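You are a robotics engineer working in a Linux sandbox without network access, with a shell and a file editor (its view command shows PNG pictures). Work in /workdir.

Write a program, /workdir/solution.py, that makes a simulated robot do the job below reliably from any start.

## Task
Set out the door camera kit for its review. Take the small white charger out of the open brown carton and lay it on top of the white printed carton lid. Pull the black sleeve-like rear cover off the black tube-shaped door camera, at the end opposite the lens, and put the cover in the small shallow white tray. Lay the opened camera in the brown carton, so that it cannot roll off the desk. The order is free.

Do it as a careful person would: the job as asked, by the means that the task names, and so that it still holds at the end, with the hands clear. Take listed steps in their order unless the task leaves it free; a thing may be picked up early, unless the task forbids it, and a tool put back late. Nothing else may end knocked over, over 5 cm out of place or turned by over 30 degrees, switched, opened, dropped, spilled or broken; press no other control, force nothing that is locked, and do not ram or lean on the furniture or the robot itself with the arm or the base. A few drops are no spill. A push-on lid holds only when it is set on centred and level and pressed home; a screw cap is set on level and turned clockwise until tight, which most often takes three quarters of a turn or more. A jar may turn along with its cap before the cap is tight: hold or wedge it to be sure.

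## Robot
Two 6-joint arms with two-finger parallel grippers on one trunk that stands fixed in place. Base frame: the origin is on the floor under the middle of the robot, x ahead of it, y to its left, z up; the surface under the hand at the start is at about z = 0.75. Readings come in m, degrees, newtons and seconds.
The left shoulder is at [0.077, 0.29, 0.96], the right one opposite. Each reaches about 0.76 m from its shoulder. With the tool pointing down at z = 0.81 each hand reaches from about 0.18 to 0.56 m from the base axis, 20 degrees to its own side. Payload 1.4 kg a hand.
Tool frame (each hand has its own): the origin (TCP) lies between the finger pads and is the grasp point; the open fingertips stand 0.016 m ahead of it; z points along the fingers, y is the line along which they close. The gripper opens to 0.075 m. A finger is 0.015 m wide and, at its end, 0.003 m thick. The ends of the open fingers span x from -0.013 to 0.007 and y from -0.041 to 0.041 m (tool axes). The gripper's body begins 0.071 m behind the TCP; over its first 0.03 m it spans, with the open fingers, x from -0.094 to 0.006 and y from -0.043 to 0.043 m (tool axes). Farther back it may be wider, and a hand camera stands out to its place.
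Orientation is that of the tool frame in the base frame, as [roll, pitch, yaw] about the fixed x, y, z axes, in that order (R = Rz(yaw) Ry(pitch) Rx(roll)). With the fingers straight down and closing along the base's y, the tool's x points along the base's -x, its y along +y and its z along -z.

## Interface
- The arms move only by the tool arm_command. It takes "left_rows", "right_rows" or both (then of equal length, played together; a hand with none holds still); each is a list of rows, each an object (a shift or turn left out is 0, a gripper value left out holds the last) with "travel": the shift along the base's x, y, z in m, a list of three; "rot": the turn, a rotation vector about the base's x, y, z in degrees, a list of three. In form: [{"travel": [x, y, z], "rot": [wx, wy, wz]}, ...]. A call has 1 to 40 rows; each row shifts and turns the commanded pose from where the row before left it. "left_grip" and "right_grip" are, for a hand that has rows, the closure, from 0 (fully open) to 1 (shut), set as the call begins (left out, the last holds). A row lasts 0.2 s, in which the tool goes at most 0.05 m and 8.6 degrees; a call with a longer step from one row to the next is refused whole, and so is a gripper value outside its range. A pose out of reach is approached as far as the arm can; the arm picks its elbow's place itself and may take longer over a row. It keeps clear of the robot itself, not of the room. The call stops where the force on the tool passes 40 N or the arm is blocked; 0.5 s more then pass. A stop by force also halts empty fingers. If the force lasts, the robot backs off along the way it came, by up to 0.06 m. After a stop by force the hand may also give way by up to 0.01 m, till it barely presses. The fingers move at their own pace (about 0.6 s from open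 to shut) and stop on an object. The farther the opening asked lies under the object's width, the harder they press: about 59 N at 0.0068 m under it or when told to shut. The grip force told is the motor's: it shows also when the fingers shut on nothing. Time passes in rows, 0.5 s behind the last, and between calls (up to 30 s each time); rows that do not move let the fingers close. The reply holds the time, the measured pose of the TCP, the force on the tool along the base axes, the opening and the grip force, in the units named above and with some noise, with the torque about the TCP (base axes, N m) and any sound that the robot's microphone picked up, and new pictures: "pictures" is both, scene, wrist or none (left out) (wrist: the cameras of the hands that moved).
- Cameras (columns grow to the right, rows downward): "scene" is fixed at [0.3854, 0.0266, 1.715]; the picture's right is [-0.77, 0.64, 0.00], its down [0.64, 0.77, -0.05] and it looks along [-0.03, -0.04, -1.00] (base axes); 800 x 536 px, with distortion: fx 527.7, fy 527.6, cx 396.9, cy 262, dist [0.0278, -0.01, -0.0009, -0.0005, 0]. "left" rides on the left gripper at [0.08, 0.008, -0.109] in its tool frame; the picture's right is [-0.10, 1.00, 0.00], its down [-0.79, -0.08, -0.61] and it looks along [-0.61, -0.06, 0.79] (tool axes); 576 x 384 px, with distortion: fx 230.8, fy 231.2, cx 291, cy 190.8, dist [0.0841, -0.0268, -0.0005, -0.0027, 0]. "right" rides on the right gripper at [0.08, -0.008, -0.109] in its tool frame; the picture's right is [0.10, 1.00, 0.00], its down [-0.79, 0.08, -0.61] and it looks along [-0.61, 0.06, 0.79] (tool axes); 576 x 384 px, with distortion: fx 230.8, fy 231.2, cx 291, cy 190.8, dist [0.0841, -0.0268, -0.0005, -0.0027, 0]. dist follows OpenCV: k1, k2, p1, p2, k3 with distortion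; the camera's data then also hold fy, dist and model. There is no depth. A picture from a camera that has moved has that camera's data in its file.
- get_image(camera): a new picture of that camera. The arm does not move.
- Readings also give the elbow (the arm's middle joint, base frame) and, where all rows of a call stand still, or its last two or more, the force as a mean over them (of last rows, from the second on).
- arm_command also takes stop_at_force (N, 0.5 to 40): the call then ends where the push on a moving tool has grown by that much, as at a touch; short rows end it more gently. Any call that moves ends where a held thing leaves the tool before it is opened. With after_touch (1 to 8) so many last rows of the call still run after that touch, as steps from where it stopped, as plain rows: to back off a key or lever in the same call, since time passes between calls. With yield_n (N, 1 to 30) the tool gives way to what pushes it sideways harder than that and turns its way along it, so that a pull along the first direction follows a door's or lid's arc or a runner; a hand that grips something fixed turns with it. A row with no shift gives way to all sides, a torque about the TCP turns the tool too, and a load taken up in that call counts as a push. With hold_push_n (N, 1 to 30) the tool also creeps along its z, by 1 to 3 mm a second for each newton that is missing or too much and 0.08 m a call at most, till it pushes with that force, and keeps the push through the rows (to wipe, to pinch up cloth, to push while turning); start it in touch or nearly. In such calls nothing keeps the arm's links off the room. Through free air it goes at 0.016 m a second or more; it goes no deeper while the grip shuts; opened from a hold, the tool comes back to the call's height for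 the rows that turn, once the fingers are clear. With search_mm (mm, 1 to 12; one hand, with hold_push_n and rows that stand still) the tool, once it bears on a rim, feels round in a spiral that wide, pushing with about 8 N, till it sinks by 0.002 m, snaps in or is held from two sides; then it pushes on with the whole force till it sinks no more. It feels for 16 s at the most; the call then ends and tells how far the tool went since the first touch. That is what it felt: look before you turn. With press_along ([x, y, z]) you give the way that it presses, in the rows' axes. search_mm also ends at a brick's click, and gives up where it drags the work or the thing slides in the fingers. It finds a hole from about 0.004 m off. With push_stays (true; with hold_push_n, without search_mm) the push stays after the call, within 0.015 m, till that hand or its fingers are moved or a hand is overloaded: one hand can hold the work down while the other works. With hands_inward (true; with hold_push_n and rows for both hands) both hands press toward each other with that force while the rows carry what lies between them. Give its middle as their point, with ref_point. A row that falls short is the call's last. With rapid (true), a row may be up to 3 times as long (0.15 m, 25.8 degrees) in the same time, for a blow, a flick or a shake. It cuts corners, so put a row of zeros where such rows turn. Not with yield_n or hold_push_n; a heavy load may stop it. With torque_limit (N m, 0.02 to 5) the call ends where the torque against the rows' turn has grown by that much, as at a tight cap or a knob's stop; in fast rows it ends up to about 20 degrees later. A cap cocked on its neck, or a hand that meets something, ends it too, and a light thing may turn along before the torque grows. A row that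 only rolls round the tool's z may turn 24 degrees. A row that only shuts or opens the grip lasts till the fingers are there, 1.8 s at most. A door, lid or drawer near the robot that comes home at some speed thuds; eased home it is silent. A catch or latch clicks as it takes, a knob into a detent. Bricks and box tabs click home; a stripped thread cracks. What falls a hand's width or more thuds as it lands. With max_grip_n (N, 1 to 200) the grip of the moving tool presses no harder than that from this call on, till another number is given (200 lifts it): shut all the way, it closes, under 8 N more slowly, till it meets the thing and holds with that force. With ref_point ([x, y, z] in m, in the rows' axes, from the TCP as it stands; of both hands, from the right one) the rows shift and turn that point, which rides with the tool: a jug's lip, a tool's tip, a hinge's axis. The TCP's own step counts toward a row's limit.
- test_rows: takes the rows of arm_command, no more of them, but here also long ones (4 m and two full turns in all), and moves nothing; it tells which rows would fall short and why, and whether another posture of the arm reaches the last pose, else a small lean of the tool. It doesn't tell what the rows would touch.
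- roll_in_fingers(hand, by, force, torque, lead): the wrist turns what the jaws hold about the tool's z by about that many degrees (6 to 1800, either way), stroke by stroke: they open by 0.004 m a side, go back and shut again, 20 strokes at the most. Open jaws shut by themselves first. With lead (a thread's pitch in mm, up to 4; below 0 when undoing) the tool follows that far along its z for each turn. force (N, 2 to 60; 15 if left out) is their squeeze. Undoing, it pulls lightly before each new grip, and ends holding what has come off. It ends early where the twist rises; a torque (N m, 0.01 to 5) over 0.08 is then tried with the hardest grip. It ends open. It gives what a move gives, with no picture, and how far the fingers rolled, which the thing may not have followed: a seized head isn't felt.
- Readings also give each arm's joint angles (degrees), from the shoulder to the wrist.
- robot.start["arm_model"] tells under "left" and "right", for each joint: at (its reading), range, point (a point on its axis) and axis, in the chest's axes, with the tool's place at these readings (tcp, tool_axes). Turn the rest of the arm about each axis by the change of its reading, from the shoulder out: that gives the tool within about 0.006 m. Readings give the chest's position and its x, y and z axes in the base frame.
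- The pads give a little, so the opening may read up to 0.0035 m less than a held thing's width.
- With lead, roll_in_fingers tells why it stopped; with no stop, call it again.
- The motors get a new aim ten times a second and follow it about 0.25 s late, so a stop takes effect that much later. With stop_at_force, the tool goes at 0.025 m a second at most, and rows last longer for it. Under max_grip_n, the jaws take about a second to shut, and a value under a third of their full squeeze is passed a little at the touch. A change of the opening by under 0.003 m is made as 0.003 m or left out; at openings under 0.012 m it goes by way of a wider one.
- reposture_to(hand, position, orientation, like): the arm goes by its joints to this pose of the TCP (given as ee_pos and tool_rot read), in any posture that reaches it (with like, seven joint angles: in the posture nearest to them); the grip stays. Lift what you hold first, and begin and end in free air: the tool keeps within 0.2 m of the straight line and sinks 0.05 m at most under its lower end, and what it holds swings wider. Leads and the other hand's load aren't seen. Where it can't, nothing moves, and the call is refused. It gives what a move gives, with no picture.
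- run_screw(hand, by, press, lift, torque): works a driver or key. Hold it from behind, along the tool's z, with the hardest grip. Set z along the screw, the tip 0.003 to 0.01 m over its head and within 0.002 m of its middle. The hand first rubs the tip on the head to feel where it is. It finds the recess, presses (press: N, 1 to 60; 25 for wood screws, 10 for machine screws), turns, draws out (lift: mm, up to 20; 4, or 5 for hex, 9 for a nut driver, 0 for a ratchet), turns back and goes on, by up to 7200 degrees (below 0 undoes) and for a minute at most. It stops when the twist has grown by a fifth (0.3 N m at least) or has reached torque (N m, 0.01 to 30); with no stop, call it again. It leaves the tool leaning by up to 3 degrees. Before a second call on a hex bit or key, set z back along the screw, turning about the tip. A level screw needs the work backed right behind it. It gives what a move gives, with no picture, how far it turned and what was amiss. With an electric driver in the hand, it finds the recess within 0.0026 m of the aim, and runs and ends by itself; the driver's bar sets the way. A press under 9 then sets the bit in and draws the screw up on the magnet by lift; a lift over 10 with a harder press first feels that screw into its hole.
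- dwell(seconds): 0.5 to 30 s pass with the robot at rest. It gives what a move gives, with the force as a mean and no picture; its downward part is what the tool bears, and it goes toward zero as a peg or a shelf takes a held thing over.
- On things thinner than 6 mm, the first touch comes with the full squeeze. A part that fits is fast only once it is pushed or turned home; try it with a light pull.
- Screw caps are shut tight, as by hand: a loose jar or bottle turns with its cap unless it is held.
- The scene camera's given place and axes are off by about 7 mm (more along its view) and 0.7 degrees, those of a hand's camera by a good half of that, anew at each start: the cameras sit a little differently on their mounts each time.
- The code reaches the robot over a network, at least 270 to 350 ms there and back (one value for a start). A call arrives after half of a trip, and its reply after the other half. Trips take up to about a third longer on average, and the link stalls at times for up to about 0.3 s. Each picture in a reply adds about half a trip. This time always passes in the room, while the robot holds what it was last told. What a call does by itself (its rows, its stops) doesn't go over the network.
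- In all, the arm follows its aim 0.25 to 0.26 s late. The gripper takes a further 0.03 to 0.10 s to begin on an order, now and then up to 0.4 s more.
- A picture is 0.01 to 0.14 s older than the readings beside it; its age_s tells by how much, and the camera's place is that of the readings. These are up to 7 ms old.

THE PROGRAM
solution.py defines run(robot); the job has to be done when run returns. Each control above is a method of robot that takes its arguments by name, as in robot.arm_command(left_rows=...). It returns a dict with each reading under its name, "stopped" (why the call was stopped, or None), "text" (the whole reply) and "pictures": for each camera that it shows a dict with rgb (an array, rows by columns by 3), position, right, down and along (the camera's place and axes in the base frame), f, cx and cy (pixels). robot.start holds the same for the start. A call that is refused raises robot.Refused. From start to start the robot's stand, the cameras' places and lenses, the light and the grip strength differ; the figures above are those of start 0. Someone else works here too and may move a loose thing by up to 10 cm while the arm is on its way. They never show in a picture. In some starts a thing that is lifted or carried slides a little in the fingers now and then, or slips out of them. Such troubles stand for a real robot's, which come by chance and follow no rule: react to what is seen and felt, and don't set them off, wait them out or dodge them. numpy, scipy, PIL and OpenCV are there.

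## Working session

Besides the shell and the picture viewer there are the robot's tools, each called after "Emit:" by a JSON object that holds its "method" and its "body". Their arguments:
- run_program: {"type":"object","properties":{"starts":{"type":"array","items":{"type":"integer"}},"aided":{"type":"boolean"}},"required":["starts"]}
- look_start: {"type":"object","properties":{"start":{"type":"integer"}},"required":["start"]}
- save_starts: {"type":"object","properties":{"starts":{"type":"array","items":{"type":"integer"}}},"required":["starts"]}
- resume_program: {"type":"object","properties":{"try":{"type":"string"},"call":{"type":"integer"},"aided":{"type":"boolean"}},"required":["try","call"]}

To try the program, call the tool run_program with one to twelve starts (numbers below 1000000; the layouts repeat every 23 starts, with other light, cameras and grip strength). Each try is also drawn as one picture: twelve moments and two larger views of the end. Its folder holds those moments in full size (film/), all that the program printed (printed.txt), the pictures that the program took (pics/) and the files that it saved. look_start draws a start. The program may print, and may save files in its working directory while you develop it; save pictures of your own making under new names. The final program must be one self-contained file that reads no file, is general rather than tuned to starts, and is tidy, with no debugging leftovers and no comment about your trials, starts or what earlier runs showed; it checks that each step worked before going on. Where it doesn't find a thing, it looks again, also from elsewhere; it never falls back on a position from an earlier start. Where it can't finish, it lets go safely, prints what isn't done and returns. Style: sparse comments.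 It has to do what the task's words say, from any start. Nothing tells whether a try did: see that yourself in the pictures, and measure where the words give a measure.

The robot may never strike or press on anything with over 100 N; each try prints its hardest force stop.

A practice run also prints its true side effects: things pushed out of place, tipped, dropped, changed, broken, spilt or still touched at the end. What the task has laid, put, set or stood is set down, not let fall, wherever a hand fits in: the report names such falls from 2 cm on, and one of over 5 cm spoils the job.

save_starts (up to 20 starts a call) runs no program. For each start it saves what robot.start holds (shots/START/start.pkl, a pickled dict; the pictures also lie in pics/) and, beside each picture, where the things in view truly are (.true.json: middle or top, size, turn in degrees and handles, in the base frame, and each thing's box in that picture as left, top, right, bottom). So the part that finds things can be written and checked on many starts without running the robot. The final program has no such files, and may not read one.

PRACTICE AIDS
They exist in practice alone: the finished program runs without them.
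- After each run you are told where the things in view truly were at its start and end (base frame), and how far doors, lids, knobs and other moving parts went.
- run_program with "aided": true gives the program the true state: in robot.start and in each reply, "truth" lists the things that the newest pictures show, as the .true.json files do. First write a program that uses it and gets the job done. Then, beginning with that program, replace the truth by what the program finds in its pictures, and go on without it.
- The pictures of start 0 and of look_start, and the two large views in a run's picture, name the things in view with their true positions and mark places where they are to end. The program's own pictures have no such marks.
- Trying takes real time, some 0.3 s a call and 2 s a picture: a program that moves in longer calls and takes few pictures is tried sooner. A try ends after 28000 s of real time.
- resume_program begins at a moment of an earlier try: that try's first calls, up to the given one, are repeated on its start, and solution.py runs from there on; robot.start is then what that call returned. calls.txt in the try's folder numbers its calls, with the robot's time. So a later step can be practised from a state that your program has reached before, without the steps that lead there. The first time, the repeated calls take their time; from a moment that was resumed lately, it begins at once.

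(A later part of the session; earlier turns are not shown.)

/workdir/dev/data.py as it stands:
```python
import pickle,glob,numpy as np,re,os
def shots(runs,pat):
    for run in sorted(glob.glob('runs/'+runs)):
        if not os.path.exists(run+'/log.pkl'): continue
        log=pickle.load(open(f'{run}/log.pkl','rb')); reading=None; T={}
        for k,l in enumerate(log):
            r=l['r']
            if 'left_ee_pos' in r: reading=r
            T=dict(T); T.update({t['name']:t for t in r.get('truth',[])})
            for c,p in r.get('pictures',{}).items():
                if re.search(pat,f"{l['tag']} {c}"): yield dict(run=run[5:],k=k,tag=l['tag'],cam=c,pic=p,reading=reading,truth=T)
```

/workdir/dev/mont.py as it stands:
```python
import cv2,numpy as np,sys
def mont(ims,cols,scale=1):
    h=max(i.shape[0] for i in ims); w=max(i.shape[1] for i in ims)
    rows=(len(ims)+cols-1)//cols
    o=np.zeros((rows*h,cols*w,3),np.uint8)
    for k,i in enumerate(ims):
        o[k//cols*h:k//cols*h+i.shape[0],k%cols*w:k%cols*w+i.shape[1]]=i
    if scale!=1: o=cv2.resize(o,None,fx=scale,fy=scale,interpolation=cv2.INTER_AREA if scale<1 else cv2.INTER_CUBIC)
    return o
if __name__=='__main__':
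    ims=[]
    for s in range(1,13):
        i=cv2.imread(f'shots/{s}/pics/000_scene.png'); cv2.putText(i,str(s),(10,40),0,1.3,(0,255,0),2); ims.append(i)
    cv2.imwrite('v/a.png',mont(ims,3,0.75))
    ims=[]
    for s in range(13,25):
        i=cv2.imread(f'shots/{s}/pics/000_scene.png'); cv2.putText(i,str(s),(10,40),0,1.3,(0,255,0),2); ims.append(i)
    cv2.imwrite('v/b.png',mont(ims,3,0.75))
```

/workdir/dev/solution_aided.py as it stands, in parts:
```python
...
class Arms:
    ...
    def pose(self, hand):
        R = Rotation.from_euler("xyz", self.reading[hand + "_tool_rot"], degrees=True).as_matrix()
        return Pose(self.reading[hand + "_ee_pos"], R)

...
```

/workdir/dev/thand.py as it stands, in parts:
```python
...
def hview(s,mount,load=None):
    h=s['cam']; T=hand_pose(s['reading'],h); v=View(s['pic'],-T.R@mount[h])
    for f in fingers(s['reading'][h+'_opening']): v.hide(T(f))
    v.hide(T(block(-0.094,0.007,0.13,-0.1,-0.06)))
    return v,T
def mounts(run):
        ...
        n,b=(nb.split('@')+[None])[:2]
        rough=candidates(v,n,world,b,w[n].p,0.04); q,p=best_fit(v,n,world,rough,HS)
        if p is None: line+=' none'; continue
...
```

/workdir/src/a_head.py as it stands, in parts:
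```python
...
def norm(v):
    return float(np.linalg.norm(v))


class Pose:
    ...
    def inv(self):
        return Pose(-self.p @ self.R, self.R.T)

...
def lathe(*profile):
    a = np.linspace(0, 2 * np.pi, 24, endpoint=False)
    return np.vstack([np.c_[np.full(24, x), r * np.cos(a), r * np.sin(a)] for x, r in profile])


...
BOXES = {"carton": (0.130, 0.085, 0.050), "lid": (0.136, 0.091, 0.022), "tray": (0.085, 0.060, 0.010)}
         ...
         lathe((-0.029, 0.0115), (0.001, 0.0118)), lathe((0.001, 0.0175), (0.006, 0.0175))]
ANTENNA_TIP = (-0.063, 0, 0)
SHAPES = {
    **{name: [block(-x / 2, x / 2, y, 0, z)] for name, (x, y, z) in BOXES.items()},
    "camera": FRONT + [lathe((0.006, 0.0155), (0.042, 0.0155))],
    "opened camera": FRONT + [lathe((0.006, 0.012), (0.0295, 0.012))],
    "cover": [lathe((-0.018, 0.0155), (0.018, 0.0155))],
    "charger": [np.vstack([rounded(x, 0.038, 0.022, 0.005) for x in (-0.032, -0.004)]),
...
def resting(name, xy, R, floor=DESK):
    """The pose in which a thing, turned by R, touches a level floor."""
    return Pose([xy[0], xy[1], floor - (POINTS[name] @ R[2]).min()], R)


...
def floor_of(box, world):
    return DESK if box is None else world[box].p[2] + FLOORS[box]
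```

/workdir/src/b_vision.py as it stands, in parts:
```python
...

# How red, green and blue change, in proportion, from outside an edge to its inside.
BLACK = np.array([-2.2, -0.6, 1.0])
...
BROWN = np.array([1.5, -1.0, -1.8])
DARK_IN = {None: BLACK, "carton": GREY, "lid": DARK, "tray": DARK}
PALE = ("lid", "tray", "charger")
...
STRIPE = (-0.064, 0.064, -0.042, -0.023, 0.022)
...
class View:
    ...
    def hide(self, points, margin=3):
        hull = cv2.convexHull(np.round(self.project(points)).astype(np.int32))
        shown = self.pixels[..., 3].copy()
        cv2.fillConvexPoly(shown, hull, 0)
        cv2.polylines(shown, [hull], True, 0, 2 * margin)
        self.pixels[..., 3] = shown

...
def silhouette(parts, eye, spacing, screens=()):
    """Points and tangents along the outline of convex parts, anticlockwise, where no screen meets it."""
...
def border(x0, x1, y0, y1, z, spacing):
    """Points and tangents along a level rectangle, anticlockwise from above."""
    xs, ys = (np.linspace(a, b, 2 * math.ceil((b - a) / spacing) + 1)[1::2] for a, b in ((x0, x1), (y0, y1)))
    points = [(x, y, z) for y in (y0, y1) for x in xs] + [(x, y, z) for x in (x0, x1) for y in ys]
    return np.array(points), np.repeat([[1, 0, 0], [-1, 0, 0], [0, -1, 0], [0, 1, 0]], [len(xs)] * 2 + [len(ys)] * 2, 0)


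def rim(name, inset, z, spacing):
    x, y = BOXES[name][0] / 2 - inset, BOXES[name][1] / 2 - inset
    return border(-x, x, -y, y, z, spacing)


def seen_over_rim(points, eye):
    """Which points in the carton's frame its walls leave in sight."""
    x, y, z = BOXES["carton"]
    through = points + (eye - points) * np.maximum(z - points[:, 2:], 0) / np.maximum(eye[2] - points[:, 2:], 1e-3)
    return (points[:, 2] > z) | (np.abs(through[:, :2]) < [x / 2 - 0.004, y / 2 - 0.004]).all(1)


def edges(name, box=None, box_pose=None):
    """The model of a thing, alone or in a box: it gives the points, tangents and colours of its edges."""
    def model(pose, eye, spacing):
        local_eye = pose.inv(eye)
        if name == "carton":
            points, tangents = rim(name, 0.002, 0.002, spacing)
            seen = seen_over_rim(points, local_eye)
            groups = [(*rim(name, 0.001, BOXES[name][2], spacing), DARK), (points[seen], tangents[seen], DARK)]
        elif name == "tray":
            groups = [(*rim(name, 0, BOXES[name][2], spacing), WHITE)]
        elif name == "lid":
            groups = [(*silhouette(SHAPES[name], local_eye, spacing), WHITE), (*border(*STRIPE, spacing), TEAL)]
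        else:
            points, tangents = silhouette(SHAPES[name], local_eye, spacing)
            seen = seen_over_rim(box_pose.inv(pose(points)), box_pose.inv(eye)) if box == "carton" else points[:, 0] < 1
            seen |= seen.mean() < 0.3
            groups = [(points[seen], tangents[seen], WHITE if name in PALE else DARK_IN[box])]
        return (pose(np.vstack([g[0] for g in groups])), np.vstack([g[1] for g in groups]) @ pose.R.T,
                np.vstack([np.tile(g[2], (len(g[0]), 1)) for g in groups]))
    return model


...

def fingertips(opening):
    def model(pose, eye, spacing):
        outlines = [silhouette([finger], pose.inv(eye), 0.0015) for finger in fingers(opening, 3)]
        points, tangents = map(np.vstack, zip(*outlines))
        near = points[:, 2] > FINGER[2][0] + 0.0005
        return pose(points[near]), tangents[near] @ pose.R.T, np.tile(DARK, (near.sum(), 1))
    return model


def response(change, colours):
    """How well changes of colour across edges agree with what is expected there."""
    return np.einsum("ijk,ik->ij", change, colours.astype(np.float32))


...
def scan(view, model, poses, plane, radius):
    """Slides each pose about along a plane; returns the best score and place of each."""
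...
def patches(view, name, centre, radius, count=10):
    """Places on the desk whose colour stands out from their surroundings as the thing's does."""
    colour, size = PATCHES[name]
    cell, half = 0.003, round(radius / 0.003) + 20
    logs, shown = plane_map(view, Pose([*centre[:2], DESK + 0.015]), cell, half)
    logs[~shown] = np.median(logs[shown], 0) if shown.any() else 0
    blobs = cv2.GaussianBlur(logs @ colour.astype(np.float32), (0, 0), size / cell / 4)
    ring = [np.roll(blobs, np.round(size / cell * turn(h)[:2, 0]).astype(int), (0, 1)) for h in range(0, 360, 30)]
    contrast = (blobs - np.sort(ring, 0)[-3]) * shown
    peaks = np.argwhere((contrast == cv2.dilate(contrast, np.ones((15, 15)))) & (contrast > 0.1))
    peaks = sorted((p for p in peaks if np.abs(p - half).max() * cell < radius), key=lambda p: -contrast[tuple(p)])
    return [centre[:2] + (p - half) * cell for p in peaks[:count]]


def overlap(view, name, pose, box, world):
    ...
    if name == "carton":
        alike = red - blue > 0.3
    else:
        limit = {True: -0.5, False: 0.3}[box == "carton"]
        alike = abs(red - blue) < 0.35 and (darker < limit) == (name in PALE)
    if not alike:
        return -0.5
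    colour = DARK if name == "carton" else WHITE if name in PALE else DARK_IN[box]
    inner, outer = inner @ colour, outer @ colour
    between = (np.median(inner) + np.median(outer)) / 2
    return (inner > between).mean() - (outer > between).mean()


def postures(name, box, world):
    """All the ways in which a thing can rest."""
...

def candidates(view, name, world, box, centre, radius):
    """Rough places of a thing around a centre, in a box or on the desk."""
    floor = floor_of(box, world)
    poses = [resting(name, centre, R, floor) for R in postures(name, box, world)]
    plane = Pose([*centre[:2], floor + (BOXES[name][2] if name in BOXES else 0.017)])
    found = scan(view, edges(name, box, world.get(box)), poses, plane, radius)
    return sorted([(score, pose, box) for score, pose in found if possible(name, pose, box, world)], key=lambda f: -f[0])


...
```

View /workdir/v/a.png

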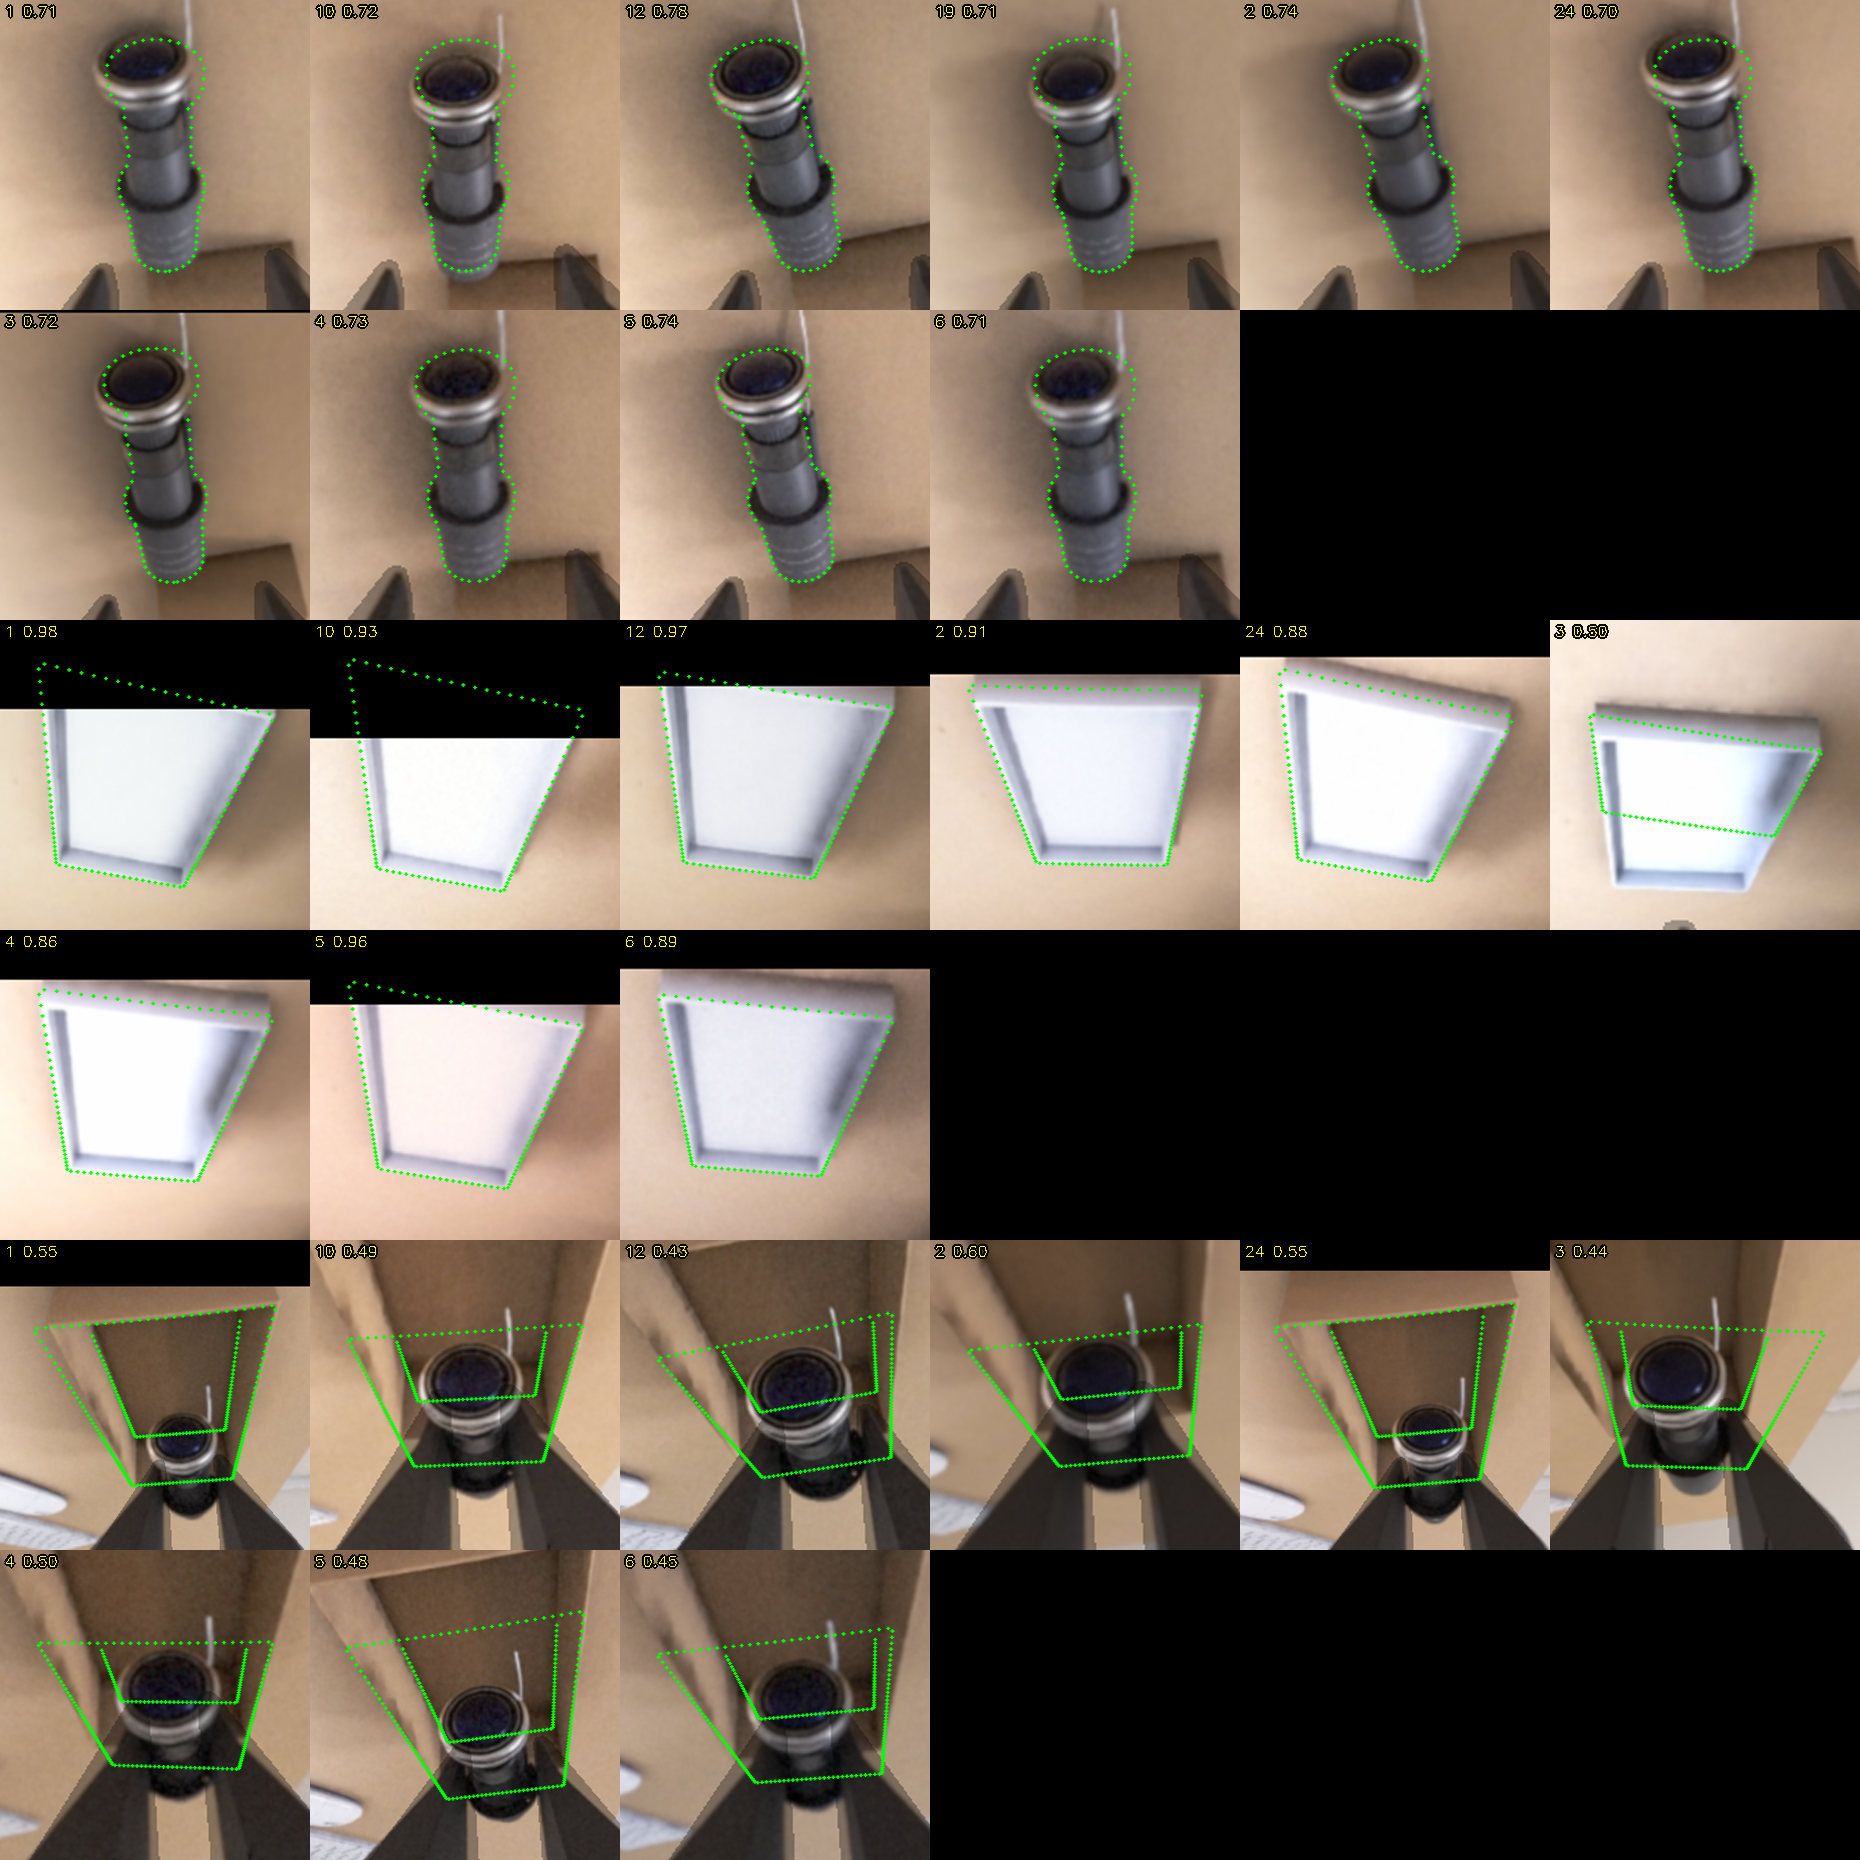

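```bash
cd /workdir && python3 - <<'E'
s=open('src/b_vision.py').read()
a=s.index('# How red'); b=s.index('DARK_IN =')
s=s[:a]+'''# How red, green and blue change, in proportion, from outside an edge to its inside;
# the fourth number tells how much the opposite change counts.
BLACK = np.array([-2.2, -0.6, 1.0, -1])
WHITE = np.array([-3.0, 0.5, 4.0, -1])
GREY = np.array([-4.0, 0.0, 4.0, -1])
DARK = np.array([-0.8, -0.8, -0.8, -1])
TEAL = np.array([-2.5, 1.0, 0.5, -1])
BROWN = np.array([1.5, -1.0, -1.8, -1])
CARD = np.array([-1.3, -1.3, -1.3, 0.5])
'''+s[b:]
s=s.replace('''    return np.einsum("ijk,ik->ij", change, colours.astype(np.float32))
''','''    colours = colours.astype(np.float32)
    signed = np.einsum("ijk,ik->ij", change, colours[:, :3])
    return np.maximum(signed, -colours[:, 3:] * signed)
''')
s=s.replace("logs @ colour.astype(np.float32)","logs @ colour[:3].astype(np.float32)").replace("inner @ colour, outer @ colour","inner @ colour[:3], outer @ colour[:3]")
a=s.index('def edges('); b=s.index('def fingertips(')
s=s[:a]+'''def edges(name, box=None, box_pose=None, screens=(), dark=None):
    """The model of a thing, alone, in a box or behind screens: it gives its edges' points, tangents and colours."""
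    dark = DARK_IN[box] if dark is None else dark

    def model(pose, eye, spacing):
        local = pose.inv(eye)
        if name == "carton":
            points, tangents = rim(name, 0.002, 0.002, spacing)
            seen = seen_over_rim(points, local)
            groups = [(*rim(name, 0.001, BOXES[name][2], spacing), CARD), (points[seen], tangents[seen], DARK)]
        elif name == "tray":
            groups = [(*rim(name, 0, BOXES[name][2], spacing), WHITE)]
        elif name == "lid":
            groups = [(*silhouette(SHAPES[name], local, spacing), WHITE), (*border(*STRIPE, spacing), TEAL)]
        elif "camera" in name:
            ring, *body = SHAPES[name]
            groups = [(*silhouette(body, local, spacing, [ring, *screens]), dark)]
            if local[0] - LENS[0, 0] < -0.35 * norm(local - LENS[0]):
                groups.append((*silhouette([LENS], local, spacing), DARK))
            elif not screens:
                groups.append((*silhouette([ring], local, spacing, body), GREY))
        else:
            groups = [(*silhouette(SHAPES[name], local, spacing, screens), WHITE if name in PALE else dark)]
        points, tangents = pose(np.vstack([g[0] for g in groups])), np.vstack([g[1] for g in groups]) @ pose.R.T
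        colours = np.vstack([np.tile(g[2], (len(g[0]), 1)) for g in groups])
        seen = seen_over_rim(box_pose.inv(points), box_pose.inv(eye)) if box == "carton" else np.ones(len(points), bool)
        return (points[seen], tangents[seen], colours[seen]) if seen.sum() > 0.3 * len(seen) else (points, tangents, colours)
    return model


'''+s[b:]
s=s.replace('''def candidates(view, name, world, box, centre, radius):
    """Rough places of a thing around a centre, in a box or on the desk."""
    floor = floor_of(box, world)
    poses = [resting(name, centre, R, floor) for R in postures(name, box, world)]
    plane = Pose([*centre[:2], floor + (BOXES[name][2] if name in BOXES else 0.017)])
    found = scan(view, edges(name, box, world.get(box)), poses, plane, radius)
''','''def candidates(view, name, world, box, centre, radius, heights=(0,)):
    """Rough places of a thing around a centre, in a box or on the desk."""
    found = []
    for floor in floor_of(box, world) + np.array(heights):
        poses = [resting(name, centre, R, floor) for R in postures(name, box, world)]
        plane = Pose([*centre[:2], floor + (BOXES[name][2] if name in BOXES else 0.017)])
        found += scan(view, edges(name, box, world.get(box)), poses, plane, radius)
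''')
open('src/b_vision.py','w').write(s)
s=open('src/a_head.py').read()
s=s.replace("ANTENNA_TIP =","LENS = lathe((-0.0462, 0.0122))\nANTENNA_TIP =")
open('src/a_head.py','w').write(s)
s=open('dev/thand.py').read()
s=s.replace("w[n].p,0.04)","w[n].p,0.04,(0,) if b else (-.012,0,.012))").replace("    return v,T","    if s['tag'].startswith(('over','hover')) and s['tag'].split()[1] in BOXES: v.hide(T([[x,y,z] for x in(-.02,.04) for y in(-.02,.02) for z in (-.02,.01)]))\n    return v,T")
open('dev/thand.py','w').write(s)
E
python3 dev/thand.py 'hover charger' carton,charger@carton,camera a | cut -c1-150; python3 dev/thand.py 'hover camera' camera b;python3 dev/thand.py '^over tray' tray c;python3 dev/thand.py '^over carton' carton d; python3 dev/thand.py '^over lid' lid e; python3 -c "
import cv2,numpy as np
cv2.imwrite('v/a.png',np.vstack([cv2.imread(f'v/{k}.png') for k in 'bcd']))"
```

```text
1 hover charger |carto 0.64/0.46 d[ 4 -3  5] h-3 t1 |charg 0.99/0.85 d[ 2 -5  2] h-3 t3 |camer 0.83/0.72 d[ 2 -6 -6] h-2 t1
10 hover charger |carto 0.65/0.44 d[ 2  0 -2] h-2 t2 |charg 0.99/0.88 d[ 1 -2 -1] h-3 t4 |camer 0.82/0.66 d[ -2   1 -12] h-6 t0
12 hover charger |carto 0.65/0.51 d[ 5 -8  6] h3 t4 |charg 0.99/0.87 d[ 4 -6  1] h3 t2 |camer 0.84/0.67 d[ 12 -13   4] h1 t1
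19 hover charger |carto 0.63/0.45 d[-2 -2  7] h-0 t2 |charg 0.99/0.87 d[ 0 -1  2] h-1 t2 |camer 0.82/0.77 d[-1 -5 -1] h-3 t1
2 hover charger |carto 0.61/0.46 d[-4  1 11] h6 t5 |charg 0.86/0.98 d[-10 -12  -5] h-89 t59 |camer 0.83/0.75 d[  5 -10  -1] h1 t1
24 hover charger |carto 0.64/0.46 d[ 5 -4  3] h-3 t2 |charg 0.99/0.88 d[ 3 -5  1] h-3 t3 |camer 0.83/0.70 d[ 2 -5 -5] h-5 t0
3 hover charger |carto 0.65/0.45 d[  5 -16   7] h-0 t5 |charg 0.99/0.87 d[  4 -10   4] h0 t1 |camer 0.81/0.72 d[  5 -19   8] h0 t0
4 hover charger |carto 0.61/0.47 d[1 5 9] h-3 t0 |charg 0.99/0.92 d[ 0 -2  2] h-4 t3 |camer 0.80/0.69 d[ 0 -2 -7] h-5 t1
5 hover charger |carto 0.64/0.47 d[-3  1 11] h2 t2 |charg 0.99/0.91 d[ 2 -1  1] h2 t1 |camer 0.83/0.75 d[ 6 -7 -2] h-0 t1
6 hover charger |carto 0.64/0.44 d[-6 -1 12] h-1 t3 |charg 0.99/0.95 d[-1 -1  2] h-2 t2 |camer 0.81/0.73 d[-3 -4 -8] h-5 t1
7 hover charger |carto 0.67/0.45 d[ 7 -2  6] h8 t4 |charg 0.98/0.88 d[ 3 -4  4] h9 t6 |camer 0.80/0.75 d[ 26 -14  -2] h4 t1
1 hover camera |camer 0.75/0.72 d[ 3 -9 -1] h-3 t3
10 hover camera |camer 0.78/0.72 d[ 1 -1  1] h-3 t3
12 hover camera |camer 0.79/0.74 d[ -1 -17   4] h2 t0
19 hover camera |camer 0.76/0.72 d[ 4 -4 -4] h-1 t1
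2 hover camera |camer 0.76/0.72 d[-4 -8  7] h3 t2
24 hover camera |camer 0.75/0.72 d[ 4 -9 -2] h-3 t2
3 hover camera |camer 0.76/0.67 d[ -7 -17   1] h-1 t1
4 hover camera |camer 0.75/0.75 d[ 0 -4 -2] h-3 t2
5 hover camera |camer 0.79/0.73 d[ 5 -7 -2] h1 t0
6 hover camera |camer 0.74/0.71 d[-4 -4  5] h-2 t1
1 over tray |tray 0.94/0.47 d[-4  6  1] h-2 t3
10 over tray |tray 0.93/0.82 d[-12  -2  -8] h-1 t3
12 over tray |tray 0.94/0.50 d[-2  5  5] h-1 t1
2 over tray |tray 0.93/0.88 d[ 0 -8 -3] h4 t4
24 over tray |tray 0.90/0.47 d[-5  4  2] h-3 t4
3 over tray |tray 0.83/0.76 d[20 15 24] h-2 t3
4 over tray |tray 0.91/0.77 d[-1  0  5] h-0 t2
5 over tray |tray 0.94/0.86 d[-6 -1 -4] h-2 t3
6 over tray |tray 0.93/0.48 d[-1  5  6] h1 t1
1 over carton |carto 0.80/0.53 d[ 8 -3  4] h-1 t2
10 over carton |carto 0.80/0.48 d[ 4  7 -1] h-1 t3
12 over carton |carto 0.79/0.50 d[  9 -10   8] h2 t5
2 over carton |carto 0.80/0.51 d[ 3 -4  0] h2 t2
24 over carton |carto 0.80/0.47 d[ 7 -3  5] h-2 t2
3 over carton |carto 0.77/0.49 d[  6 -15   7] h-1 t5
4 over carton |carto 0.77/0.52 d[8 1 2] h-1 t2
5 over carton |carto 0.80/0.54 d[ 6 -3  3] h2 t2
6 over carton |carto 0.79/0.47 d[ 5  2 -2] h-1 t1
1 over lid |lid 0.89/0.65 d[ -1 -17   4] h-1 t3
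10 over lid |lid 0.86/0.63 d[8 1 2] h-2 t3
12 over lid |lid 0.87/0.64 d[ -9 -27   2] h3 t5
19 over lid |lid 0.95/0.65 d[ -4 -10   3] h-1 t3
2 over lid |lid 0.93/0.64 d[-6 -9  2] h3 t2
24 over lid |lid 0.88/0.65 d[ -1 -17   4] h-2 t3
3 over lid |lid 0.93/0.63 d[-15 -28   9] h-1 t6
4 over lid |lid 0.85/0.64 d[ 3 -8  0] h-1 t3
5 over lid |lid 0.84/0.64 d[ -2 -13   2] h2 t3
6 over lid |lid 0.85/0.63 d[ 1 -3  3] h-1 t2
```

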